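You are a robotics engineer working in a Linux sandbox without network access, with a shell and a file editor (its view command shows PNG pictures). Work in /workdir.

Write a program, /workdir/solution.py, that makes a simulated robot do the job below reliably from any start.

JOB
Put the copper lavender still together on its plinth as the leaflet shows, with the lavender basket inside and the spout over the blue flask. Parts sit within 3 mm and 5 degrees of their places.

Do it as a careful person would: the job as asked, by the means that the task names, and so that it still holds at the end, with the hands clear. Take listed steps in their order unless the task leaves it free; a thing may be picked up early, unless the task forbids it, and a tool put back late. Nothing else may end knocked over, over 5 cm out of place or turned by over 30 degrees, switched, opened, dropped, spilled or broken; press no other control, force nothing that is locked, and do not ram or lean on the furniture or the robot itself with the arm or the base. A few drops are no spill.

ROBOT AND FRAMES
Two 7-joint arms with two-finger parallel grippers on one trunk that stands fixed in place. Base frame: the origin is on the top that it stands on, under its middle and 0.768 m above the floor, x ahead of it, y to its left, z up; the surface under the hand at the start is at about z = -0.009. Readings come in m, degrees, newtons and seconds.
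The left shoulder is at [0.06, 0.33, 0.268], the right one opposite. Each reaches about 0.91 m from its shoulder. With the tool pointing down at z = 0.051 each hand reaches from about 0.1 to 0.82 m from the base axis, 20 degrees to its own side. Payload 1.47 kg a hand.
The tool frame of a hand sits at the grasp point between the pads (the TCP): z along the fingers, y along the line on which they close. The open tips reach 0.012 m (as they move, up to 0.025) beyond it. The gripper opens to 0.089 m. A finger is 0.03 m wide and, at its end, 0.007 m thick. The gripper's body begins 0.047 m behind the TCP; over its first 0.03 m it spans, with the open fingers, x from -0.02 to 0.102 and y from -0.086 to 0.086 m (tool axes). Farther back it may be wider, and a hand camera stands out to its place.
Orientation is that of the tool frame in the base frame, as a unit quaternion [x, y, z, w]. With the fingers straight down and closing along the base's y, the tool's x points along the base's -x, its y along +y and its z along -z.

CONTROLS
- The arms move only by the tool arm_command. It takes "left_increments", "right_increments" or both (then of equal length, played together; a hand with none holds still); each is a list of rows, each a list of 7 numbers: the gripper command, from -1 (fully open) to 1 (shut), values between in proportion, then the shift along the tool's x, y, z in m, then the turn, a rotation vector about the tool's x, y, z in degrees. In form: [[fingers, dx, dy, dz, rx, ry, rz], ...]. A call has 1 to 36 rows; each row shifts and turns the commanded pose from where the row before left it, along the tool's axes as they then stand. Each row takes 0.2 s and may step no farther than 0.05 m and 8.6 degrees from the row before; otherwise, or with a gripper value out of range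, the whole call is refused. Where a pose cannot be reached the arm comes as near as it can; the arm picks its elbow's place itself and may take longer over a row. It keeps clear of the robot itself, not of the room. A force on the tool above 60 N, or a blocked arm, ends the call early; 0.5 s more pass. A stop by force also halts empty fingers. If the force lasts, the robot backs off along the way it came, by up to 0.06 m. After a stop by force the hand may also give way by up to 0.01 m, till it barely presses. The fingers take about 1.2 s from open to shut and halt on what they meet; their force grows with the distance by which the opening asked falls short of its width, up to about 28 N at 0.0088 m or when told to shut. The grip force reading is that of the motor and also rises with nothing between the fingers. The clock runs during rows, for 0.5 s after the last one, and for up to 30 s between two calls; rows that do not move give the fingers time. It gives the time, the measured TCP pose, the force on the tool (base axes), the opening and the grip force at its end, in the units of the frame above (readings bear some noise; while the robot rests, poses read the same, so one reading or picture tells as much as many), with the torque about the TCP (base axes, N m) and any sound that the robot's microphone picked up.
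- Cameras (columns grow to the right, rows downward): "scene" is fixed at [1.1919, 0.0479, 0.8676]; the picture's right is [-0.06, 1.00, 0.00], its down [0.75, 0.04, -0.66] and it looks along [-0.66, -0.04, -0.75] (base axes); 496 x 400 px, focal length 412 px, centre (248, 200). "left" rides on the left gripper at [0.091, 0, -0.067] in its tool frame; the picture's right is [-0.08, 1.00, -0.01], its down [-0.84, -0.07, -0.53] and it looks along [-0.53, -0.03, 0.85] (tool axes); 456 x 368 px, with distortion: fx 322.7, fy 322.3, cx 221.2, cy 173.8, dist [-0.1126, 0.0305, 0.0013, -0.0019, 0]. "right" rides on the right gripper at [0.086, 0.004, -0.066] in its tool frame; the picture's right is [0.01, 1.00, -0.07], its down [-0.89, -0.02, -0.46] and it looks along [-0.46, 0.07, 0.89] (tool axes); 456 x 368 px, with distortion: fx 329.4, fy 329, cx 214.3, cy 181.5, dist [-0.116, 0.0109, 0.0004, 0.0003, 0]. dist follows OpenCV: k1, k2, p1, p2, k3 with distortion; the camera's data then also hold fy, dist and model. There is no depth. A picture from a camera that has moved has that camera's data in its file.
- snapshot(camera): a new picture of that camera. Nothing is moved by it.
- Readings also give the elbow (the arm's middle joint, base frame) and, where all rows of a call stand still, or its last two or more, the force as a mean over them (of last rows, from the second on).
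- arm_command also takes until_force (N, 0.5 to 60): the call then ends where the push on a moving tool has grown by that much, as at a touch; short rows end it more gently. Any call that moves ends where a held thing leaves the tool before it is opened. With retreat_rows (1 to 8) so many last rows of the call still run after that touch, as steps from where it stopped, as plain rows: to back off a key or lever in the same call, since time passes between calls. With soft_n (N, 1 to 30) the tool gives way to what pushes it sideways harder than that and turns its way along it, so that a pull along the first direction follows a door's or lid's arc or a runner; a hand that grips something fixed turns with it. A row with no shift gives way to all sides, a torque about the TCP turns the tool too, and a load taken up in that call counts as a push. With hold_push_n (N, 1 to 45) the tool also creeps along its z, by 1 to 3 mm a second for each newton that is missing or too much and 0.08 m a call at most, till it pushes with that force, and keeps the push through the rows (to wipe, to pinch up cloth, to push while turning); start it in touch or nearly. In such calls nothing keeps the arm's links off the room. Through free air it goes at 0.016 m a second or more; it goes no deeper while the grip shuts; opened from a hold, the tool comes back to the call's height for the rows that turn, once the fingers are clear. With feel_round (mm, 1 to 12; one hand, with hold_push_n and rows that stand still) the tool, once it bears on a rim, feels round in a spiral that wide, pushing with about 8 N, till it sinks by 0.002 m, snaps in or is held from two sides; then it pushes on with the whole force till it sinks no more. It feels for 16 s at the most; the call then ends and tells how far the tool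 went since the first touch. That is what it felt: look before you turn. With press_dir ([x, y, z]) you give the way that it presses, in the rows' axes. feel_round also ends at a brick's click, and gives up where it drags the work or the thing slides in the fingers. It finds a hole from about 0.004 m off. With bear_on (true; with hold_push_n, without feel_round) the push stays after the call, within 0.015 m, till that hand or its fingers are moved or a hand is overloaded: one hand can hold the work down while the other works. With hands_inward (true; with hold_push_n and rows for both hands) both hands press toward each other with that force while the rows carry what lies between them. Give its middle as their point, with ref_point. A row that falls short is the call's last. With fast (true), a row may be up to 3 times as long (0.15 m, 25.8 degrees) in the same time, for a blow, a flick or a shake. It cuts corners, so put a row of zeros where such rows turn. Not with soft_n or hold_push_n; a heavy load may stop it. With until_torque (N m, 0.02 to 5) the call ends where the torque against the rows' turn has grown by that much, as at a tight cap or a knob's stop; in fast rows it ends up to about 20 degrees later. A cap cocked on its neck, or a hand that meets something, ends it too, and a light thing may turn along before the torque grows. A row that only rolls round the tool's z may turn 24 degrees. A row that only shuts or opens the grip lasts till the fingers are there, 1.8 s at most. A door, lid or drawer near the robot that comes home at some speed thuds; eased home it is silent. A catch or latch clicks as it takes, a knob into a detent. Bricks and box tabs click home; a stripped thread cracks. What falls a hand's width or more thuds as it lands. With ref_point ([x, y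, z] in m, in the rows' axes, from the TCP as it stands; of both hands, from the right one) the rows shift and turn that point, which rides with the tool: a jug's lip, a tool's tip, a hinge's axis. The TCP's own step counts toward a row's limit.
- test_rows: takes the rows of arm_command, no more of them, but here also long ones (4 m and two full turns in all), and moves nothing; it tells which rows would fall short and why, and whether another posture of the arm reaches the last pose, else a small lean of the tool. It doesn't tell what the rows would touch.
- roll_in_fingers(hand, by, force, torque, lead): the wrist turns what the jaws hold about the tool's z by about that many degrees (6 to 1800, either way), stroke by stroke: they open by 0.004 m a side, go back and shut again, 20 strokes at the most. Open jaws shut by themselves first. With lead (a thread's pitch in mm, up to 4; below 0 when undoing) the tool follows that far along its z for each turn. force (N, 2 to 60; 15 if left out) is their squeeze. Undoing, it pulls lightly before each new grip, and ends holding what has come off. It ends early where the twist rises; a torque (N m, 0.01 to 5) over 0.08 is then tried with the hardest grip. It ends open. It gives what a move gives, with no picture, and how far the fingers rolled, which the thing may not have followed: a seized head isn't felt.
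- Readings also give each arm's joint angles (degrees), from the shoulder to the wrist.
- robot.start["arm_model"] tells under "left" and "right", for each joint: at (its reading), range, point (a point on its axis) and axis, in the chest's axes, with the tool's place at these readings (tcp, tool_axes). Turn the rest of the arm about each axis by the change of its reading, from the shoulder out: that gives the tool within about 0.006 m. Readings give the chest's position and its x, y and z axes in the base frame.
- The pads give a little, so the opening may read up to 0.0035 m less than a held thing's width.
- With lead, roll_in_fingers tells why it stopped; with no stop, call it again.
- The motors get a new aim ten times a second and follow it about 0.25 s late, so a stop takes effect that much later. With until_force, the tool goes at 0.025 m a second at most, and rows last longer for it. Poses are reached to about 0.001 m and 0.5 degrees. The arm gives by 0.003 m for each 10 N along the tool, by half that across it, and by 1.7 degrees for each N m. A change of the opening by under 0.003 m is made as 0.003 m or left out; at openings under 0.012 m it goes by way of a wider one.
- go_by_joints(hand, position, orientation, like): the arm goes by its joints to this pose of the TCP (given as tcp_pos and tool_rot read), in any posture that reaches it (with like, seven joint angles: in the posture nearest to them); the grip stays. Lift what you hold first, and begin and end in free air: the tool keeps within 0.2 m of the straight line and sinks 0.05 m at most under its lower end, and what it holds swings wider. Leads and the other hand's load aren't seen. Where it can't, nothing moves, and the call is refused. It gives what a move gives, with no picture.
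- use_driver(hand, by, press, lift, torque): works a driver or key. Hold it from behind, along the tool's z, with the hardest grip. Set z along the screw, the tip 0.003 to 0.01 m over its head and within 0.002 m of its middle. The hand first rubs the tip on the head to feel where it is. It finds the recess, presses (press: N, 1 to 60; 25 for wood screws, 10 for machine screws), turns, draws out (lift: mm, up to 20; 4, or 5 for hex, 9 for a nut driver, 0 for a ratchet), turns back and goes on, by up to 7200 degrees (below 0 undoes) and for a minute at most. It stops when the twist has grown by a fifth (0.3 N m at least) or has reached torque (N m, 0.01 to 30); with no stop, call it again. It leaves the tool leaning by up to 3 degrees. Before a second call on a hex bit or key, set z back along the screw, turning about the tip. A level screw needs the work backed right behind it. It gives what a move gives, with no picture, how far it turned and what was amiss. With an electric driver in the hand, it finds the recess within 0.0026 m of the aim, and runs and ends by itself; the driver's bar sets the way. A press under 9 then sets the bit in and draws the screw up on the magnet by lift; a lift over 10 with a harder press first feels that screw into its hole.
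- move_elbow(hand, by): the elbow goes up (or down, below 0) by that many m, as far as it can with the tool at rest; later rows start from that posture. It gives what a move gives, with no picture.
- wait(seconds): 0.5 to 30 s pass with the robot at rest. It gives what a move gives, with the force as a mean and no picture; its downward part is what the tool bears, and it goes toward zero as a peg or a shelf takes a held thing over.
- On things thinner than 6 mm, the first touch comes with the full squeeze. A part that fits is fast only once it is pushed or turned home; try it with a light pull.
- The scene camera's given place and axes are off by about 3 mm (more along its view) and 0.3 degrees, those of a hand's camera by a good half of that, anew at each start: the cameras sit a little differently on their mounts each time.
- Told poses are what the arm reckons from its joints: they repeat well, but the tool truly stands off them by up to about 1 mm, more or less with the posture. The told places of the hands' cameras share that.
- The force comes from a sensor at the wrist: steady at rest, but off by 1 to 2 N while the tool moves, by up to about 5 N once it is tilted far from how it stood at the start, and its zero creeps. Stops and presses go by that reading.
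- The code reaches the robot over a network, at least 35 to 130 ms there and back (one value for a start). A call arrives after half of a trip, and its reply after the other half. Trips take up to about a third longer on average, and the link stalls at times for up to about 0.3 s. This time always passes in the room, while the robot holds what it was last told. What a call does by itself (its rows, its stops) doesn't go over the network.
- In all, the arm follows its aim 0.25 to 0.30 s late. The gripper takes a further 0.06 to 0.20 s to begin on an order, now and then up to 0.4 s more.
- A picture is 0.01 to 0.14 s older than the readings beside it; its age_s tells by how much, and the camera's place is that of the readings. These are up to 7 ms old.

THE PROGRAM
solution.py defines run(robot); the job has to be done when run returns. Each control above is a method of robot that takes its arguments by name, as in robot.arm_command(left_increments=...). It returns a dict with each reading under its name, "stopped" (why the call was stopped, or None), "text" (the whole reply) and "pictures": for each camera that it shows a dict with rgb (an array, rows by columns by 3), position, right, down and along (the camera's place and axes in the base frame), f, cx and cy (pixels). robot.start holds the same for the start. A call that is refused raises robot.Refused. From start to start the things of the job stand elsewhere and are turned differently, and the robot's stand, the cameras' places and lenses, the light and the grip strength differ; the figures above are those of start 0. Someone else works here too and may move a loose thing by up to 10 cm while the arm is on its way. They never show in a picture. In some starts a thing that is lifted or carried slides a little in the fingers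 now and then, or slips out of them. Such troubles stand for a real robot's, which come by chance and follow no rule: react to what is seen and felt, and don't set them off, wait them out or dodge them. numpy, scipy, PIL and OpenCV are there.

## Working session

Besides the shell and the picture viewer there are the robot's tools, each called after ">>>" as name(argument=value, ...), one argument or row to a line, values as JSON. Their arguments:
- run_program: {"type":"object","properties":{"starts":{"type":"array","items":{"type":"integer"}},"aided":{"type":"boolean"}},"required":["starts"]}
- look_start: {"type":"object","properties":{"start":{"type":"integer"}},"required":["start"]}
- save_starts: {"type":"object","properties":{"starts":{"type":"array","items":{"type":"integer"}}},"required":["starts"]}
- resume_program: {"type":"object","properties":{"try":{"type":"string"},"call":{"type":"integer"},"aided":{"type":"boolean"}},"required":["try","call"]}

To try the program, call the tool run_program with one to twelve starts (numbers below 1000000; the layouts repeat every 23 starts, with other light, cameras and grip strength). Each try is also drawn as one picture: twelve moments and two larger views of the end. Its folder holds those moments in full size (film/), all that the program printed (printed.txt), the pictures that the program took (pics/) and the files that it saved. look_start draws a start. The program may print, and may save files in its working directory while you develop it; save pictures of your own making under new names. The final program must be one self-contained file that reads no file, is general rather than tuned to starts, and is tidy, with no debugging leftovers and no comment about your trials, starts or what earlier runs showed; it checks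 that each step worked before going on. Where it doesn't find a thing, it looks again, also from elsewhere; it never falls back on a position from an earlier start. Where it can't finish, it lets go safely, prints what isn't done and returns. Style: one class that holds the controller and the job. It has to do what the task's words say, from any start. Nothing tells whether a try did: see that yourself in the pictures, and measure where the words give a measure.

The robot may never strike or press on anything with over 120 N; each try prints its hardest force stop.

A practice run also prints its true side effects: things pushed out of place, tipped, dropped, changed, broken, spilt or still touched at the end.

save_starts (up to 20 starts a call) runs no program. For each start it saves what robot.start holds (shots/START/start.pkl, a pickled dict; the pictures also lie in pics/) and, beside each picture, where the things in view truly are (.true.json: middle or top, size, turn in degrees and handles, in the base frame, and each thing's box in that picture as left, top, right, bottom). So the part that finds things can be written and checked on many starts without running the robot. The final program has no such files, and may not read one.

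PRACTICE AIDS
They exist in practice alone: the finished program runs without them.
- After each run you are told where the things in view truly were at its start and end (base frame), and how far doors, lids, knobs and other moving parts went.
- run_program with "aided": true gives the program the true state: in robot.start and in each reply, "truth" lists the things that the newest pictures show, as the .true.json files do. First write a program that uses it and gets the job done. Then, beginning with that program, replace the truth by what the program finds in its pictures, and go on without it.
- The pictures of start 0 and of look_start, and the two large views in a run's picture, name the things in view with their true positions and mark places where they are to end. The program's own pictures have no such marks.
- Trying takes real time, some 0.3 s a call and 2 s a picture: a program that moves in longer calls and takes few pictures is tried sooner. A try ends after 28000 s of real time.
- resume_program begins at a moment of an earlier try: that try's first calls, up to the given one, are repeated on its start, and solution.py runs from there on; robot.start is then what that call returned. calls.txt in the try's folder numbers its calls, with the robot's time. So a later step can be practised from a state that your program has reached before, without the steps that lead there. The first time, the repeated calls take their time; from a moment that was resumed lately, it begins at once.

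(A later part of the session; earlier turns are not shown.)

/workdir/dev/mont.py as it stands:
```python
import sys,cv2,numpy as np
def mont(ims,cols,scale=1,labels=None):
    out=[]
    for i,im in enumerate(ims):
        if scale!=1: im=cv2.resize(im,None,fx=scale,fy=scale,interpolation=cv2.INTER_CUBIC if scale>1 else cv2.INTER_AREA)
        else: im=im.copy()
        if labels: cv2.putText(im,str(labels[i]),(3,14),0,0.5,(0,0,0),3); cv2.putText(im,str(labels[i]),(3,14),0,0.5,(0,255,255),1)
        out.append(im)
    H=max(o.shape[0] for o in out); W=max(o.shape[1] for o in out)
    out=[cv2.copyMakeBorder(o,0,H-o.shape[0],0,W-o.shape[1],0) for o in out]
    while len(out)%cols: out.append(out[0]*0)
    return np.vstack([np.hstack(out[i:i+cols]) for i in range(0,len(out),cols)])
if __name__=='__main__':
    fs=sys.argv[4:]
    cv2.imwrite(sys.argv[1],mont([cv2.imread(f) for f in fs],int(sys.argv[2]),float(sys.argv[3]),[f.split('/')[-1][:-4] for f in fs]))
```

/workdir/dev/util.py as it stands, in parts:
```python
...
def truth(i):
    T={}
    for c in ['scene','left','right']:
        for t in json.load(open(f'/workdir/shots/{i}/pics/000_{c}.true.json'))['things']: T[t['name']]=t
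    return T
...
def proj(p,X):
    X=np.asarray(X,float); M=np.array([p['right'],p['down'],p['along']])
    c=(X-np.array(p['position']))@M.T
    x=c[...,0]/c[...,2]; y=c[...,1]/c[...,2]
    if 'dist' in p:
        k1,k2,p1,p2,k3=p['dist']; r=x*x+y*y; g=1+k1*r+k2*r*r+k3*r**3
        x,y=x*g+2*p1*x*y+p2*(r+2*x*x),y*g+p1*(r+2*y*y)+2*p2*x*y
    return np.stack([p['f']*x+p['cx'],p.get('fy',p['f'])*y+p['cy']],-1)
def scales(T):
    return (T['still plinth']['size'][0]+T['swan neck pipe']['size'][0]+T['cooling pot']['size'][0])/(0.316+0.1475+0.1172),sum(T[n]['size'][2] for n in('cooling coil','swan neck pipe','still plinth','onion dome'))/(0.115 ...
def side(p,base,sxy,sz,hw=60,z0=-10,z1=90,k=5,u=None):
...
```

View /workdir/v/a.png

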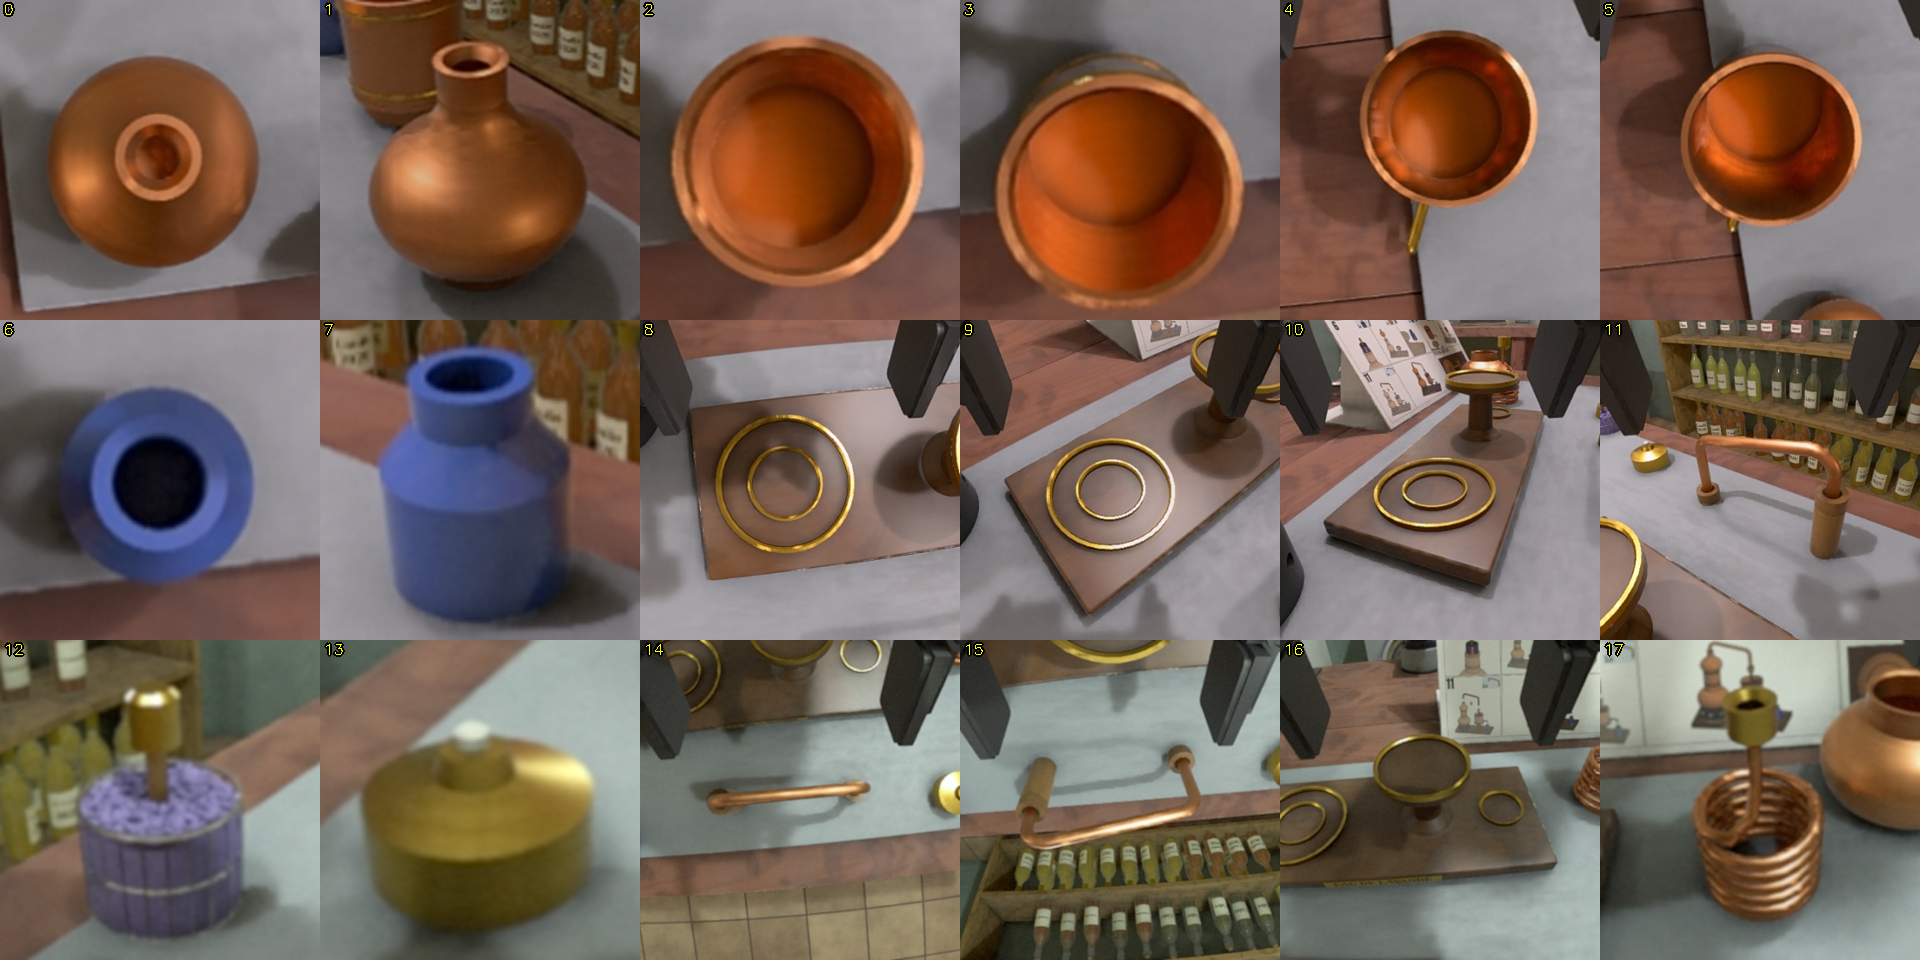

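```bash
cd /workdir && cat >> dev/util.py <<'E'
def top(p,base,yaw,sxy,x0,x1,hw,k=3):
    a=np.radians(yaw); u=np.array([np.cos(a),np.sin(a),0]); v=np.array([-u[1],u[0],0])
    xs=np.arange(x0*k,x1*k)/k; ys=np.arange(hw*k,-hw*k,-1)/k
    X=base+(xs[None,:,None]*u+ys[:,None,None]*v)*sxy/1000
    q=(proj(p,X)-0.5).astype(np.float32)
    im=cv2.remap(p['rgb'][:,:,::-1],q[...,0],q[...,1],cv2.INTER_CUBIC); g=im.copy()
    for x in range(x0,x1,20): cv2.line(g,((x-x0)*k,0),((x-x0)*k,9999),(255,255,0),1); cv2.putText(im,str(x),((x-x0)*k,len(ys)-3),0,0.35,(0,255,0),1)
    for y in range(-hw,hw,20): cv2.line(g,(0,(hw-y)*k),(9999,(hw-y)*k),(255,255,0),1); cv2.putText(im,str(y),(0,(hw-y)*k),0,0.35,(0,255,0),1)
    return cv2.addWeighted(im,0.75,g,0.25,0)
E
python3 - <<'E'
import sys; sys.path.insert(0,'dev')
from util import *
log=pickle.load(open('runs/007_start12/log.pkl','rb')); T=truth(12); sxy,sz=scales(T)
def B(n):
    t=T[n]; b=np.array(t['centre']); b[2]-=t['size'][2]/2; return b
u=np.array([np.cos(np.radians(92)),np.sin(np.radians(92)),0])
a=np.hstack([side(log[i][2],B(log[i][0]),sxy,sz,hw=40,z1=130,k=4) for i in (7,12,17)]+[side(log[15][2],B('swan neck pipe'),sxy,sz,hw=90,z1=130,k=4,u=u)])
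b=np.hstack([top(log[8][2],B('still plinth')+[0,0,.016],92,sxy,-180,0,80,3),top(log[16][2],B('still plinth')+[0,0,.016],92,sxy,-60,180,80,3),top(log[16][2],B('still plinth')+[0,0,.085],92,sxy,-20,120,80,3)])
cv2.imwrite('v/a.png',np.vstack([a,b]))
A=[]
for i in range(23):
    T=truth(i)
    if 'still parts board' not in T: continue
    sxy,sz=scales(T); a=np.radians(T['still plinth']['yaw']); R=np.array([[np.cos(a),np.sin(a),0],[-np.sin(a),np.cos(a),0],[0,0,1]]); s=np.array([sxy,sxy,sz])/1000
    A.append([R@(B(n)-B('still plinth'))/s for n in('still parts board','swan neck pipe')]+[R@(B('leaflet')-B('still plinth'))*1000]+[np.array(T[n]['size'])/s for n in truth(0)])
np.set_printoptions(precision=2,suppress=True)
for n,m,sd in zip(['board','pipe','leaf']+list(truth(0)),np.mean(A,0),np.std(A,0)): print(n,m,sd)
E
```

```text
board [  0.16 -47.89 -11.68] [0.4  0.46 0.47]
pipe [  28.76 -153.11    3.66] [0.88 0.46 0.44]
leaf [289.35 284.15 -11.41] [35.16 25.52  0.47]
spirit burner [47.79 47.79 34.71] [0.29 0.29 0.27]
iron fire ring [92.95 92.95 52.84] [0.26 0.26 0.3 ]
copper boiler [107.24 104.57  76.97] [0.31 0.32 0.23]
copper column [56.47 56.47 64.42] [0.29 0.29 0.36]
lavender basket [45.62 45.62 65.43] [0.26 0.26 0.36]
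onion dome [72.7  72.7  76.97] [0.31 0.31 0.23]
blue essence flask [38.25 38.25 48.13] [0.32 0.32 0.28]
cooling pot [117.28  72.75  72.12] [0.21 0.31 0.28]
cooling coil [ 64.79  61.58 115.44] [0.29 0.33 0.22]
swan neck pipe [147.48  10.58 101.93] [0.2  0.31 0.21]
leaflet [417.97 192.07 267.1 ] [9.43 4.33 6.21]
still plinth [315.94 133.96  89.56] [0.28 0.28 0.23]
still parts board [861.52 325.39  78.85] [0.72 0.38 0.33]
```

View /workdir/v/a.png

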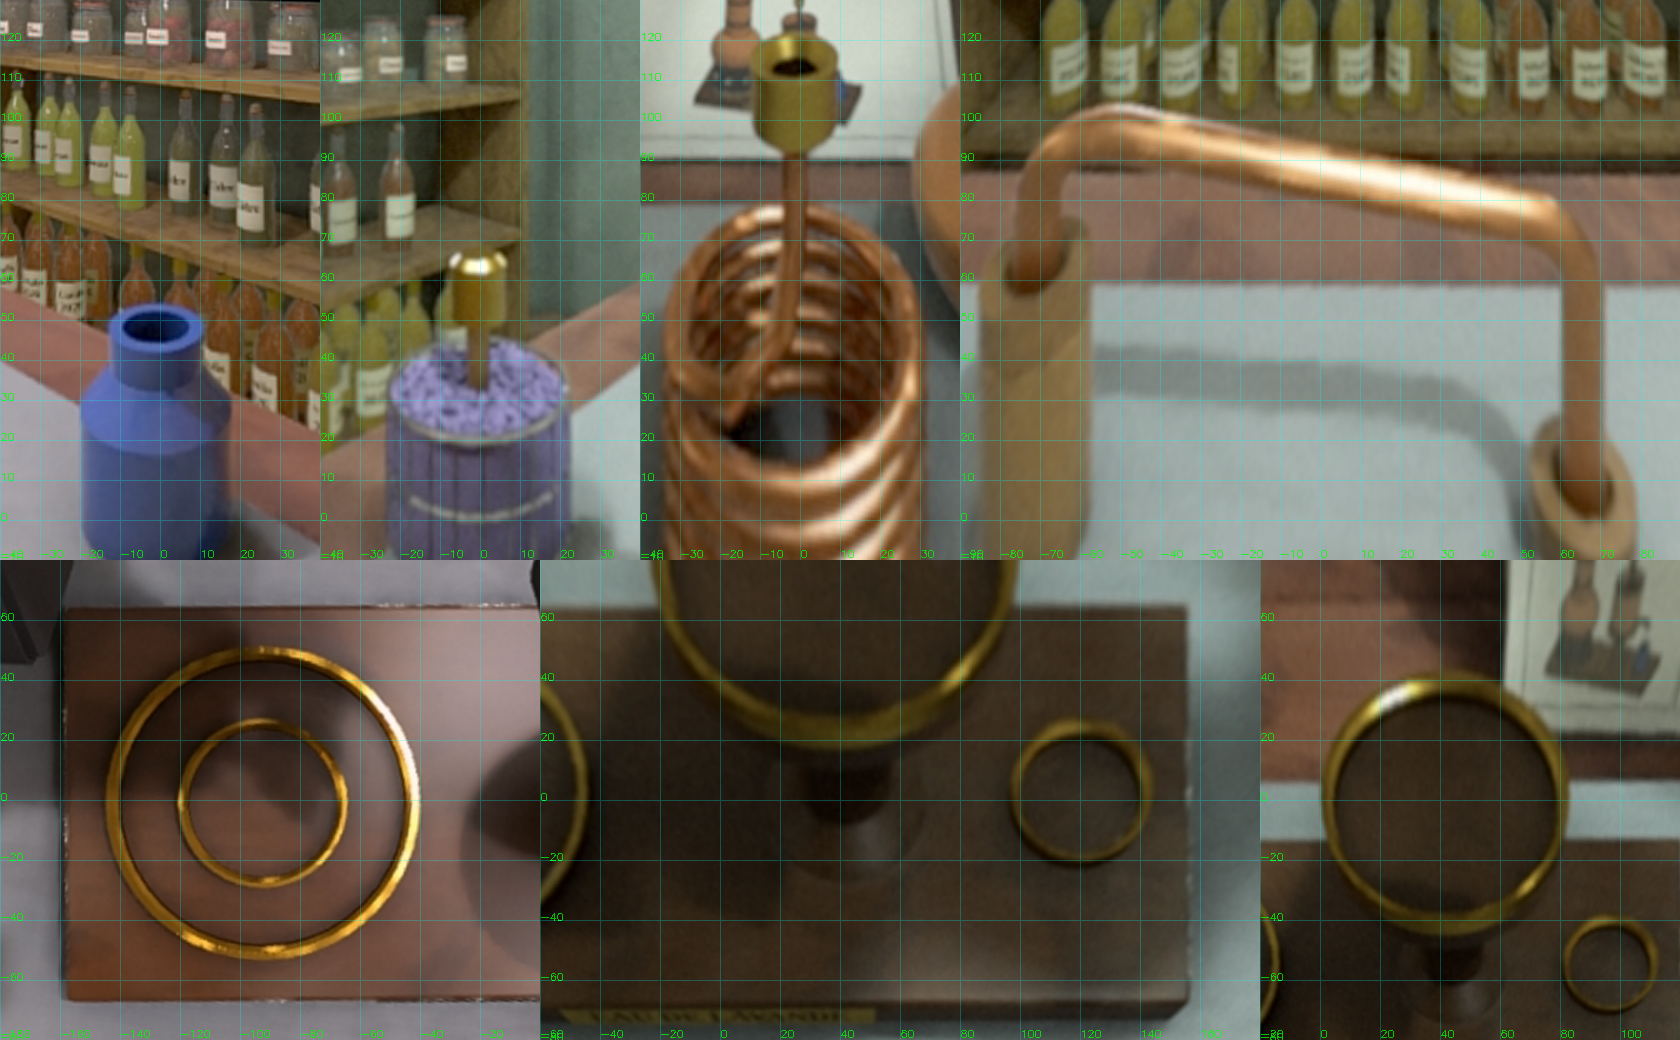

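```bash
cd /workdir
mkdir -p src && cat > src/00_head.py <<'E'
"""Builds the copper lavender still on its plinth with a two-armed robot.

Every part has a small geometric model. Its pose is found by laying the model's
outline on the edges in the camera pictures; grasps and paths are planned against
those poses, and each part is seated by touch and then checked by eye.
"""
from types import SimpleNamespace

import cv2
import numpy as np
from scipy.interpolate import CubicSpline
from scipy.spatial import cKDTree
from scipy.spatial.transform import Rotation

HANDS = ("left", "right")
UP = np.array([0.0, 0.0, 1.0])
MM = 0.001


# ---------------------------------------------------------------- poses

def unit(v):
    return v / np.maximum(np.linalg.norm(v, axis=-1, keepdims=True), 1e-12)


def frame(place=(0, 0, 0), axes=None):
    """A pose as a 4 x 4 matrix."""
    pose = np.eye(4)
    pose[:3, 3] = place
    if axes is not None:
        pose[:3, :3] = axes
    return pose


def turn(axis, degrees):
    return frame(axes=Rotation.from_euler(axis, degrees, degrees=True).as_matrix())


def turn_about(pivot, rotvec):
    axes = Rotation.from_rotvec(rotvec).as_matrix()
    return frame(pivot - axes @ pivot, axes)


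def inverse(pose):
    return np.linalg.inv(pose)


def moved(pose, points):
    return np.asarray(points) @ pose[:3, :3].T + pose[:3, 3]


def tilt_of(pose):
    return np.degrees(np.arccos(np.clip(pose[2, 2], -1, 1)))


def yaw_of(pose):
    return np.degrees(np.arctan2(pose[1, 0], pose[0, 0]))


def angle_between(a, b):
    cosine = (np.sum(a[:3, :3] * b[:3, :3]) - 1) / 2
    return np.degrees(np.arccos(np.clip(cosine, -1, 1)))


def grid(*axes):
    return np.stack(np.meshgrid(*axes, indexing="ij"), -1).reshape(-1, len(axes))


def along_line(a, b, step):
    """Points spread evenly between a and b, about a step apart."""
    count = max(1, round(np.linalg.norm(b - a) / step))
    return a + (np.arange(count)[:, None] + 0.5) / count * (b - a)


E
cat > src/10_shapes.py <<'E'
# ---------------------------------------------------------------- shapes
# In mm at nominal size, with the origin under the middle of the foot.

def lathe(paint, profile, at=(0, 0)):
    """A turned piece; its closed (radius, height) profile runs anticlockwise."""
    profile = np.array(profile, float)
    radius, top = profile.max(0)
    solid = np.zeros((int(top * 4) + 4, int(radius * 4) + 4), np.uint8)
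    cv2.fillPoly(solid, [np.int32(profile * 4)], 1)
    at = np.array([*at, 0.0])
    return SimpleNamespace(kind="lathe", paint=paint, profile=profile, at=at, solid=solid > 0,
                           low=at + [-radius, -radius, profile[:, 1].min()],
                           high=at + [radius, radius, top])


def tube(paint, radius, path):
    return SimpleNamespace(kind="tube", paint=paint, radius=radius, path=np.array(path, float))


def box(paint, low, high):
    return SimpleNamespace(kind="box", paint=paint, low=np.array(low, float),
                           high=np.array(high, float))


def sleeve(paint, inner, outer, foot, top, at=(0, 0)):
    return lathe(paint, [(inner, foot), (outer, foot), (outer, top), (inner, top)], at)


def curve(*knots):
    """A smooth run of points through the knots."""
    length = np.r_[0, np.cumsum(np.linalg.norm(np.diff(knots, axis=0), axis=1))]
    between = np.interp(np.arange(0, len(knots) - 0.9, 0.5), np.arange(len(knots)), length)
    return list(CubicSpline(length, knots)(between))


FIRE_X, STAND_X, FLASK_X = -92.8, 44.1, 122.0
DECK_Z, STAND_Z = 15.5, 85.0
PIPE_HALF = 68.45
BOARD = box("slate", (-430.8, -210.6, -11.7), (430.8, 114.8, 0))
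PIPE_REST = (28.8, -153.1, 3.7)
PEGS = [(PIPE_REST[0] + side * PIPE_HALF, PIPE_REST[1]) for side in (-1, 1)]
LEAFLET_LEAN = 28.0

SHAPES = {
    "station": [
        BOARD,
        box("wood", (-158, -67, 0), (158, 67, DECK_Z)),
        sleeve("brass", 25.2, 27.9, DECK_Z, DECK_Z + 3.5, (FIRE_X, 0)),
        sleeve("brass", 47.8, 51.9, DECK_Z, DECK_Z + 3.5, (FIRE_X, 0)),
        sleeve("brass", 20.5, 23.4, DECK_Z, DECK_Z + 3.5, (FLASK_X, 0)),
        sleeve("brass", 37.6, 41.0, STAND_Z, 89.6, (STAND_X, 0)),
        lathe("wood", [(0, DECK_Z), (14, DECK_Z), (14, 72), (41, 80), (41, STAND_Z),
                       (0, STAND_Z)], (STAND_X, 0)),
        sleeve("wood", 7.0, 12.5, 0, 67.2, PEGS[0]),
        sleeve("wood", 7.0, 12.5, 0, 15.0, PEGS[1])],
    "leaflet": [box("paper", (-210, 0, 0), (210, 2, 299))],
    "burner": [
        lathe("brass", [(0, 0), (23.9, 0), (23.9, 17.5), (7.5, 25), (7.5, 30.5), (0, 30.5)]),
        sleeve("paper", 0, 3, 30.5, 34.7)],
    "fire ring": [sleeve("iron", 40.6, 46.5, 0, 52.8)],
    "boiler": [
        lathe("copper", [(0, 0), (39, 0), (39, 7),
                         *curve((46, 7), (51.5, 17), (53.6, 29), (50, 42), (41, 53), (28.2, 60.5)),
                         (28.2, 77), (25.2, 77), (25.2, 60), (49, 30), (36, 3), (0, 3)])],
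    "column": [
        lathe("copper", [(0, 0), (23.9, 0), (23.9, 11.5), (28.2, 11.5), (28.2, 64.4),
                         (25.2, 64.4), (25.2, 12.5), (0, 12.5)])],
    "basket": [
        sleeve("lavender", 0, 22.8, 0, 32.5),
        lathe("brass", [(0, 32.5), (2.7, 32.5), (2.7, 50), (6.7, 50), (6.7, 64), (5, 65.4),
                        (0, 65.4)])],
    "dome": [
        lathe("copper", [(0, 0), (23.9, 0), (23.9, 11.5),
                         *curve((28.2, 11.5), (34, 20), (36.3, 29), (32.5, 40), (21, 51), (13.5, 60),
                                (10.9, 64)),
                         (10.9, 77), (8, 77), (6.6, 74), (6.6, 64), (0, 64)])],
    "flask": [
        lathe("blue", [(0, 0), (19.1, 0), (19.1, 27), (11, 37), (11.7, 48.1), (8, 48.1),
                       (8, 20), (0, 20)])],
    "cooling pot": [
        lathe("copper", [(0, 0), (36.4, 0), (36.4, 72.1), (33.3, 72.1), (33.3, 3), (0, 3)]),
        tube("brass", 3, [(37, 0, 19), (71, 0, 16.5), (76, 0, 14), (77.9, 0, 10), (77.9, 0, 4)])],
    "coil": [
        sleeve("copper", 25, 31, 0, 53),
        tube("copper", 2.9, [(26, 8, 56), (0, 0, 68), (0, 0, 97)]),
        lathe("brass", [(0, 97), (10.9, 97), (10.9, 115.4), (8.5, 115.4), (6.6, 112),
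                        (6.6, 102), (0, 102)])],
    "pipe": [
        tube("copper", 5.3, [(-PIPE_HALF, 0, 52),
                             *curve((-PIPE_HALF, 0, 80), (-63, 0, 92), (-49, 0, 96.6)),
                             *curve((55, 0, 75), (65, 0, 69), (PIPE_HALF, 0, 58)),
                             (PIPE_HALF, 0, 0)])],
}


def profile_sides(piece):
    """Start, end and outward normal of each side of a lathe's profile."""
    start, end = piece.profile, np.roll(piece.profile, -1, 0)
    return start, end, unit(end - start)[:, ::-1] * [1, -1]


def swept(pairs, angles):
    """(radius, height) pairs carried round the z axis."""
    radius, height = np.asarray(pairs, float).T
    return np.stack(np.broadcast_arrays(radius * np.cos(angles), radius * np.sin(angles), height), -1)


def round_angles(radius, step):
    return np.linspace(0, 2 * np.pi, max(6, round(2 * np.pi * radius / step)), endpoint=False)


def lathe_outline(piece, eye, step):
    eye = eye - piece.at
    reach, bearing = max(np.hypot(*eye[:2]), 1e-6), np.arctan2(eye[1], eye[0])
    starts, ends, normals = profile_sides(piece)
    for start, end, normal, before in zip(starts, ends, normals, np.roll(normals, 1, 0)):
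        if start[0] > 0:
            angles = round_angles(start[0], step)
            across, rise = reach * np.cos(angles - bearing) - start[0], eye[2] - start[1]
            faces = [side[0] * across + side[1] * rise > 0 for side in (before, normal)]
            angles = angles[faces[0] | faces[1] if before @ normal < 0.85 else faces[0] ^ faces[1]]
            yield (swept(start, angles) + piece.at, swept((1, 0), angles + np.pi / 2),
                   swept(unit(before + normal), angles))
        if abs(normal[0]) > 1e-3:
            cosine = (start[0] - normal[1] * (eye[2] - start[1]) / normal[0]) / reach
            if abs(cosine) < 1:
                for angle in bearing + np.arccos(cosine) * np.array([-1, 1]):
                    yield (swept(along_line(start, end, step), angle) + piece.at,
                           swept(unit(end - start), angle), swept(normal, angle))


def tube_outline(piece, eye, step):
    for a, b in zip(piece.path, piece.path[1:]):
        sideways = unit(np.cross(b - a, eye - a))
        for out in (sideways, -sideways):
            yield along_line(a, b, step) + piece.radius * out, unit(b - a), out


def box_outline(piece, eye, step):
    middle, half = (piece.low + piece.high) / 2, (piece.high - piece.low) / 2
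    for axis, way in enumerate(np.eye(3)):
        for signs in grid((-1, 1), (-1, 1)):
            out = np.insert(signs, axis, 0)
            if np.any(out * (eye - middle) > half):
                edge = middle + out * half
                yield along_line(edge - way * half, edge + way * half, 2 * step), way, unit(out)


def outline(pieces, eye, step):
    """Points, tangents and outward normals of the edges that may show from the eye."""
    tracers = {"lathe": lathe_outline, "tube": tube_outline, "box": box_outline}
    runs = [np.broadcast_arrays(*run) for piece in pieces
            for run in tracers[piece.kind](piece, eye, step)]
    return [np.vstack(column) for column in zip(*runs)]


def piece_skin(piece, step):
    if piece.kind == "lathe":
        for start, end, normal in zip(*profile_sides(piece)):
            for pair in along_line(start, end, step) if start[0] + end[0] > 0 else ():
                angles = round_angles(pair[0], step)
                yield swept(pair, angles) + piece.at, swept(normal, angles)
    elif piece.kind == "tube":
        for a, b in zip(piece.path, piece.path[1:]):
            across = np.linalg.svd((b - a)[None])[2][1:]
            for out in swept((1, 0), round_angles(piece.radius, step))[:, :2] @ across:
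                yield along_line(a, b, step) + piece.radius * out, out
    else:
        ticks = [np.linspace(a, b, int((b - a) / step / 2) + 2) for a, b in zip(piece.low, piece.high)]
        for axis, way in enumerate(np.eye(3)):
            for end, out in ((0, -way), (-1, way)):
                yield grid(*ticks[:axis], ticks[axis][[end]], *ticks[axis + 1:]), out


def skin(pieces, step):
    """Points all over the pieces, with their normals and paints."""
    runs = [(*np.broadcast_arrays(*run), np.full(len(run[0]), piece.paint))
            for piece in pieces for run in piece_skin(piece, step)]
    return [np.concatenate(column) for column in zip(*runs)]


def ray_span(low, high, points, rays):
    """How far along each ray it enters and leaves a box; it misses where enter > leave."""
    rays = np.where(np.abs(rays) < 1e-9, 1e-9, rays)
    a, b = (low - points) / rays, (high - points) / rays
    return np.minimum(a, b).max(-1).clip(0), np.maximum(a, b).min(-1)


def hidden_by(pieces, points, eye):
    """Which points the pieces hide from the eye. Thin tubes hide nothing."""
    rays = unit(eye - points)
    hidden = np.zeros(len(points), bool)
    for piece in pieces:
        if piece.kind == "tube":
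            continue
        enter, leave = ray_span(piece.low, piece.high, points, rays)
        hit = np.flatnonzero((enter < leave) & ~hidden)
        if piece.kind == "lathe" and len(hit):
            far = np.linspace(enter[hit], leave[hit], int((leave - enter)[hit].max() / 1.5) + 2)
            x, y, z = (points[hit, k] - piece.at[k] + far * rays[hit, k] for k in range(3))
            column = np.minimum(np.hypot(x, y) * 4, piece.solid.shape[1] - 1)
            hit = hit[piece.solid[(z * 4).astype(int), column.astype(int)].any(0)]
        hidden[hit] = True
    return hidden


def finger_tip(opening):
    """How far the finger tips reach beyond the TCP; they swing on 55 mm links."""
    return np.sqrt(0.055 ** 2 - (opening / 2 - 0.009) ** 2) - 0.030


def hand_boxes(opening):
    """Low and high corners, in the tool frame, of boxes that enclose a hand."""
    tip, pad = finger_tip(opening), opening / 2
    boxes = [((-0.024, -0.058, -0.077), (0.024, 0.058, -0.047)),
             ((-0.042, -0.058, -0.170), (0.042, 0.058, -0.077)),
             ((0.0, -0.030, -0.120), (0.120, 0.030, -0.050))]
    for thickness, back, front in ((0.007, tip - 0.009, tip), (0.012, tip - 0.04, tip - 0.009),
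                                   (0.028, tip - 0.055, tip - 0.04), (0.05, -0.08, tip - 0.055)):
        outer = min(pad + thickness, 0.086)
        boxes += [((-0.0155, pad, back), (0.0155, outer, front)),
                  ((-0.0155, -outer, back), (0.0155, -pad, front))]
    return np.array(boxes)


E
cat > src/20_pictures.py <<'E'
# ---------------------------------------------------------------- pictures

def project(view, points):
    """Array coordinates (column, row) of points of the base frame in a view."""
    local = moved(inverse(view.pose), points)
    depth = np.maximum(local[..., 2], 1e-3)
    x, y = local[..., 0] / depth, local[..., 1] / depth
    k1, k2, p1, p2, k3 = view.dist
    r = np.minimum(x * x + y * y, 2.0)
    gain = 1 + r * (k1 + r * (k2 + r * k3))
    bent = np.stack([x * gain + 2 * p1 * x * y + p2 * (r + 2 * x * x),
                     y * gain + 2 * p2 * x * y + p1 * (r + 2 * y * y)], -1)
    return np.where(r[..., None] < 2.0, bent * view.focal + view.centre, -1e3)


def in_frame(view, pixels, margin=3):
    return np.all((pixels > margin) & (pixels < view.size - 1 - margin), -1)


def sample(image, pixels, how=cv2.INTER_LINEAR):
    """The image's values at any array of pixels; zero outside of it."""
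    flat = pixels.reshape(-1, 2).astype(np.float32)
    sheet = np.resize(flat, (len(flat) // 1024 + 1, 1024, 2))
    values = cv2.remap(image, sheet, None, how).reshape(-1, *image.shape[2:])
    return values[:len(flat)].reshape(*pixels.shape[:-1], *image.shape[2:])


def log_colours(rgb):
    """Redness, blueness and brightness on a log scale, where light and shade only add."""
    smooth = cv2.GaussianBlur(np.asarray(rgb, np.float32), (0, 0), 0.7)
    red, green, blue = np.log(smooth + 10).transpose(2, 0, 1)
    return np.dstack([red - green, blue - green, (red + green + blue) / 3])


def edge_field(rgb):
    """The squared colour gradient, with its angle doubled so that its sign drops out."""
    smooth = cv2.GaussianBlur(np.asarray(rgb, np.float32), (0, 0), 0.7)
    grey = smooth.mean(2)
    level = cv2.GaussianBlur(grey, (0, 0), 6)[..., None] + 25
    toned = smooth - 0.65 * grey[..., None]
    dx, dy = (cv2.Scharr(toned, -1, *order) / 32 / level for order in ((1, 0), (0, 1)))
    return np.dstack([(dx * dx - dy * dy).sum(2), (2 * dx * dy).sum(2)]) / CLEAR_EDGE ** 2


def doubled(normals):
    x, y = normals[..., 0], normals[..., 1]
    return np.stack([x * x - y * y, 2 * x * y], -1)


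def nearest_edges(view, pixels, normals, spread):
    """For outline pixels: the offset along the normal to the likely edge, and the trust in it."""
    step = max(0.5, spread / 5)
    half = int((2.5 * spread + 1) / step)
    offsets = np.arange(-half, half + 1) * step
    line = pixels[:, None] + offsets[:, None] * normals[:, None]
    side = normals[:, None, ::-1] * [1, -1]
    field = sum(sample(view.edges, line + k * side, cv2.INTER_CUBIC) for k in (-1, 0, 1)) / 3
    strength = np.sqrt(np.maximum((field * doubled(normals)[:, None]).sum(2), 0))
    before, here, after = strength[:, :-2], strength[:, 1:-1], strength[:, 2:]
    peak = (here > before) & (here >= after)
    bend = np.where(peak, 2 * here - before - after, 1)
    where = offsets[1:-1] + step * peak * (after - before) / (2 * bend)
    weight = peak * here ** 3 / (1 + here ** 2) * np.exp(-0.5 * (where / spread) ** 2)
    total = weight.sum(1)
    offset = (weight * where).sum(1) / (total + 1e-9)
    return offset, total / (total + 0.5) / (1 + (offset / spread / 1.5) ** 4)


CLEAR_EDGE = 0.02


E
cat > src/41_seeing.py <<'E'
    # ------------------------------------------------------------ seeing

    def make_view(self, camera, picture):
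        axes = np.array([picture["right"], picture["down"], picture["along"]]).T
        told = frame(picture["position"], Rotation.from_matrix(axes).as_matrix())
        rgb = picture["rgb"]
        return SimpleNamespace(
            camera=camera, told=told, pose=told @ self.mount_fix[camera],
            focal=np.array([picture["f"], picture.get("fy", picture["f"])]),
            centre=np.array([picture["cx"], picture["cy"]]) - 0.5,
            dist=picture.get("dist", np.zeros(5)), size=np.array(rgb.shape[1::-1]),
            edges=edge_field(rgb), colours=log_colours(rgb), slack=np.zeros(3),
            hands=[(self.tool(hand), self.opening(hand)) for hand in HANDS])

    def size_of(self, name):
        """The matrix that takes a model's nominal mm to metres."""
        wide, high = (1, 1) if name == "leaflet" else self.scale
        return np.diag([wide * MM, wide * MM, high * MM, 1])

    def unhidden(self, view, points, poses):
        """Which points are in the picture and not behind a hand or one of the posed things."""
        eye = view.pose[:3, 3]
        shown = in_frame(view, project(view, points))
        for hand, (tool, opening) in zip(HANDS, view.hands):
            boxes = hand_boxes(opening)[3 if hand == view.camera else 0:]
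            local, local_eye = moved(inverse(tool), points), moved(inverse(tool), eye)
            enter, leave = ray_span(boxes[:, None, 0] - MM, boxes[:, None, 1] + MM,
                                    local, local_eye - local)
            shown &= ~np.any(enter < np.minimum(leave, 1), 0)
        for name, pose in poses.items():
            back = inverse(pose @ self.size_of(name))
            shown[shown] = ~hidden_by(SHAPES[name], moved(back, points[shown]), moved(back, eye))
        return shown

    def seen_outline(self, view, name, poses, spacing=3.0):
        """The visible outline of a thing as points and tangents in its own model."""
        model = poses[name] @ self.size_of(name)
        eye = moved(inverse(model), view.pose[:3, 3])
        step = spacing * np.linalg.norm(eye - [0, 0, 40]) / view.focal[0]
        points, tangents, outward = outline(SHAPES[name], eye, step)
        shown = self.unhidden(view, moved(model, points + 0.7 * outward), poses)
        shown &= np.abs(np.sum(tangents * unit(eye - points), 1)) < 0.95
        return points[shown], tangents[shown]

    def drawn(self, view, name, pose, points, tangents):
        """An outline's points in the base frame, their pixels and their normals in the picture."""
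        model = pose @ self.size_of(name)
        places = moved(model, points)
        pixels = project(view, places)
        ahead = unit(project(view, moved(model, points + 0.1 * tangents)) - pixels)
        return places, pixels, ahead[:, ::-1] * [1, -1]

    def fit(self, views, guesses, spreads=(4, 2.5, 1.5, 1, 0.8), anchors=(), slack=0.3 * MM,
            calibrate=False):
        """Lays the outlines of things on the edges of several pictures at once.

        guesses maps a name to (pose, doubt), doubt being the 6 x 6 covariance of a shift and
        a turn about the thing's middle. Anchors are things that stay where they are known to
        be, and each camera may stand off its place by about slack. With calibrate, the size of
        the kit and the cameras' mounts are fitted too. Gives the poses and, for each thing, the
        share of its outline that lies on an edge.
        """
        poses = {**self.poses, **{name: pose for name, (pose, _) in guesses.items()}}
        blocks = {name: doubt for name, (_, doubt) in guesses.items()}
        blocks.update({k: np.eye(3) * slack ** 2 for k in range(len(views))})
        if calibrate:
            blocks["scale"] = np.eye(2) * 0.04 ** 2
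            for camera in {view.camera for view in views}:
                loose = 2 if camera == "scene" else 1
                blocks[camera] = doubt_of(1.5 * loose, 2 * loose, 0.2 * loose, 0.2 * loose)
        ends = np.cumsum([len(block) for block in blocks.values()])
        slot = {key: slice(end - len(block), end) for (key, block), end in zip(blocks.items(), ends)}
        prior, total = np.zeros((ends[-1], ends[-1])), np.zeros(ends[-1])
        for key, block in blocks.items():
            prior[slot[key], slot[key]] = inverse(block)

        def place_cameras():
            for k, view in enumerate(views):
                view.slack = total[slot[k]].copy()
                view.pose = frame(view.slack) @ view.told @ self.mount_fix[view.camera]

        place_cameras()
        for stage, spread in enumerate(spreads):
            if stage % 2 == 0:
                lines = {(k, name): self.seen_outline(view, name, poses)
                         for k, view in enumerate(views) for name in (*guesses, *anchors)}
            for _ in range(3):
                stiffness, pull = prior.copy(), -prior @ total
                support = {name: [np.zeros(1)] for name in (*guesses, *anchors)}
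                for (k, name), (points, tangents) in lines.items():
                    if len(points) < 5:
                        continue
                    view, pose = views[k], poses[name]
                    places, pixels, normals = self.drawn(view, name, pose, points, tangents)
                    offset, trust = nearest_edges(view, pixels, normals, spread)
                    nudged = project(view, places + 1e-5 * np.eye(3)[:, None])
                    rate = np.sum((nudged - pixels) * normals, 2).T / 1e-5
                    rows = np.zeros((len(points), len(total)))
                    rows[:, slot[k]] = -rate
                    if name in guesses:
                        lever = places - self.middle(name, pose)
                        rows[:, slot[name]] = np.hstack([rate, np.cross(lever, rate)])
                    if calibrate:
                        stretch = (rate @ pose[:3, :3]) * points * MM
                        rows[:, slot["scale"]] = stretch @ [[1, 0], [1, 0], [0, 1]]
                        twist, axes = np.cross(places - view.pose[:3, 3], rate), view.pose[:3, :3]
                        rows[:, slot[view.camera]] = -np.hstack([rate @ axes, twist @ axes])
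                    weighted = rows.T * trust / spread ** 2
                    stiffness += weighted @ rows
                    pull += weighted @ offset
                    support[name].append(trust)
                step = np.linalg.solve(stiffness, pull)
                total += step
                for name in guesses:
                    shift, rotvec = step[slot[name]].reshape(2, 3)
                    pivot = self.middle(name, poses[name])
                    poses[name] = frame(shift) @ turn_about(pivot, rotvec) @ poses[name]
                if calibrate:
                    self.scale = self.scale + step[slot["scale"]]
                    for camera in {view.camera for view in views}:
                        shift, rotvec = step[slot[camera]].reshape(2, 3)
                        self.mount_fix[camera] @= frame(shift) @ turn_about(np.zeros(3), rotvec)
                place_cameras()
        return ({name: poses[name] for name in guesses},
                {name: np.concatenate(trusts).mean() for name, trusts in support.items()})

    def middle(self, name, pose):
        return moved(pose @ self.size_of(name), [0, 0, HEIGHT[name] / 2])

E
cat >> src/00_head.py <<'E'
def doubt_of(level, rise, tilt, yaw):
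    """A pose's covariance from its spread in mm (level, rise) and degrees (tilt, yaw)."""
    return np.diag(np.r_[np.array([level, level, rise]) * MM, np.radians([tilt, tilt, yaw])] ** 2)


E
python3 - <<'E'
s=open('src/10_shapes.py').read()
s=s.replace('''def ray_span(''','''SKINS = {name: skin(pieces, 4.0) for name, pieces in SHAPES.items()}
HEIGHT = {name: points[:, 2].max() for name, (points, _, _) in SKINS.items()}


def ray_span(''')
open('src/10_shapes.py','w').write(s)
E
cat > dev/tune.py <<'E'
from util import *
src=''.join(open('/workdir/src/'+f).read() for f in('00_head.py','10_shapes.py','20_pictures.py'))+'class V:\n'+open('/workdir/src/41_seeing.py').read()
exec(src)
NAMES={'spirit burner':'burner','iron fire ring':'fire ring','copper boiler':'boiler','copper column':'column','lavender basket':'basket','onion dome':'dome','blue essence flask':'flask','cooling pot':'cooling pot','cooling coil':'coil','swan neck pipe':'pipe','still plinth':'station','leaflet':'leaflet'}
def tpose(t):
    n=NAMES[t['name']]; P=frame(t['centre'])@turn('z',t['yaw'])
    if n=='leaflet': return P@frame([0,-t['size'][1]/2,-t['size'][2]/2])@turn('x',-LEAFLET_LEAN)
    return P@frame([-(t['size'][0]-t['size'][1])/2 if n=='cooling pot' else 0,0,-t['size'][2]/2])
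def mk(T):
    v=V(); v.scale=np.array(scales(T)); v.mount_fix={c:np.eye(4) for c in('left','right','scene')}
    v.poses={NAMES[n]:tpose(t) for n,t in T.items() if n in NAMES}
    v.tool=lambda h:frame(v.r[h+'_tcp_pos'],Rotation.from_quat(v.r[h+'_tool_rot']).as_matrix()); v.opening=lambda h:v.r[h+'_gripper_width']
    return v
def overlay(v,view,names,poses,size=380,crop=True):
    P=[];W=[]
    for n in names:
        pts,tg=v.seen_outline(view,n,poses)
        if len(pts)<3: continue
        pl,px,nr=v.drawn(view,n,poses[n],pts,tg); P.append(px); W.append(nearest_edges(view,px,nr,0.8)[1])
    if not P: P=[np.array([[0,0],view.size])]; W=[np.zeros(2)]
    P=np.vstack(P); W=np.concatenate(W)
    lo,hi=(P.min(0)-8,P.max(0)+8) if crop else (np.zeros(2),view.size*1.)
    c=(lo+hi)/2; k=size/(hi-lo).max(); s=-1 if view.camera!='scene' else 1
    M=np.array([[s*k,0,size/2-s*k*c[0]],[0,s*k,size/2-s*k*c[1]]])
    im=cv2.warpAffine((255*(view.rgb[:,:,::-1]/255.)**0.75).astype(np.uint8),M,(size,size),flags=cv2.INTER_CUBIC)
    for p,w in zip(P@M[:,:2].T+M[:,2],W): cv2.circle(im,tuple(np.int32(p*16)),14,(0,255,0) if w>0.4 else (255,0,255),-1,cv2.LINE_AA,4)
    return im
def sets():
    out=[]
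    for st,run in((12,'007_start12'),(15,'005_start15')):
        v=mk(truth(st)); log=pickle.load(open(f'/workdir/runs/{run}/log.pkl','rb')); views=[]
        if st==15:
            S=start(15); v.r=S; M=inverse(v.tool('left'))@v.make_view('left',S['pictures']['left']).told; l2=[]
            for n,p in log[21:]:
                t=v.make_view('left',p).told@inverse(M); l2.append(('still plinth' if n[:2]=='pl' else n,'left',p,0,dict(S,left_tcp_pos=t[:3,3],left_tool_rot=Rotation.from_matrix(t[:3,:3]).as_quat())))
            log=l2+[(l[0][:-6],)+l[1:] for l in pickle.load(open('/workdir/runs/006_start15/log.pkl','rb')) if 'above' in l[0] and 'pipe' not in l[0]]
        for n,h,p,_,r in log:
            v.r=r; w=v.make_view(h,p); w.rgb=p['rgb']; w.name=NAMES[n]; views.append(w)
        out.append((v,views))
    return out
if __name__=='__main__':
    import time
    np.set_printoptions(precision=2,suppress=True,linewidth=160)
    ims=[]
    for v,views in sets():
        t0=time.time(); s0=v.scale.copy()
        g={n:(p,doubt_of(1,.5,.01,1)) for n,p in v.poses.items() if n!='leaflet'}
        P,sup=v.fit(views,g,calibrate=True)
        print(time.time()-t0,s0*100,v.scale*100,[(m[:3,3]*1000,Rotation.from_matrix(m[:3,:3]).as_rotvec(degrees=True)) for m in v.mount_fix.values()][:2],np.std([w.slack for w in views],0)*1000)
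        for n in P: print(n,(P[n]-v.poses[n])[:3,3]*1000,round(sup[n],2),end='; ')
        v.poses.update(P)
        if not ims: ims=[overlay(v,w,[w.name],v.poses,320) for w in views]
        else: ims+=[overlay(v,w,[w.name],v.poses,320) for w in [views[i] for i in(0,2,3,4,16,18)]]
    cv2.imwrite('/workdir/v/a.png',mont(ims,6))
E
python3 dev/tune.py
```

```text
2.563581705093384 [99.71 96.12] [99.4  95.44] [(array([-2.29,  0.  ,  2.32]), array([ 0.05,  0.15, -0.02])), (array([-1.2 , -0.17, -0.31]), array([-0.04, -0.1 ,  0.04]))] [0.56 0.85 0.68]
burner [ 0.61 -0.73  1.22] 0.66; fire ring [ 0.85 -1.23  1.53] 0.57; boiler [0.88 0.15 0.1 ] 0.69; column [ 0.32 -0.56  0.53] 0.66; basket [ 0.52 -0.58  0.68] 0.66; dome [-0.46 -0.28 -0.36] 0.71; flask [ 0.57 -0.31  1.01] 0.71; cooling pot [0.25 0.28 4.07] 0.77; coil [1.03 0.89 1.51] 0.57; pipe [ 0.09 -1.15  0.92] 0.61; station [ 0.66  0.28 -0.62] 0.66; 2.9500622749328613 [102.46 101.59] [102.22 101.13] [(array([ 1.65, -0.83, -2.17]), array([ 0.04, -0.02, -0.07])), (array([ 1.16, -0.04, -0.45]), array([0.08, 0.12, 0.17]))] [0.33 0.46 0.53]
burner [-0.03  1.8   0.99] 0.69; fire ring [ 0.78  0.93 -0.78] 0.45; boiler [-1.29  0.91 -0.92] 0.73; column [0.52 0.62 0.83] 0.64; basket [-0.81  1.31 -0.07] 0.77; dome [-0.16  0.12 -0.83] 0.66; flask [-0.4   0.44  0.75] 0.74; cooling pot [-0.53  0.51  0.9 ] 0.58; coil [-0.14  2.13  0.37] 0.59; pipe [0.37 0.5  0.18] 0.64; station [ 0.29  0.67 -0.47] 0.7; 
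```

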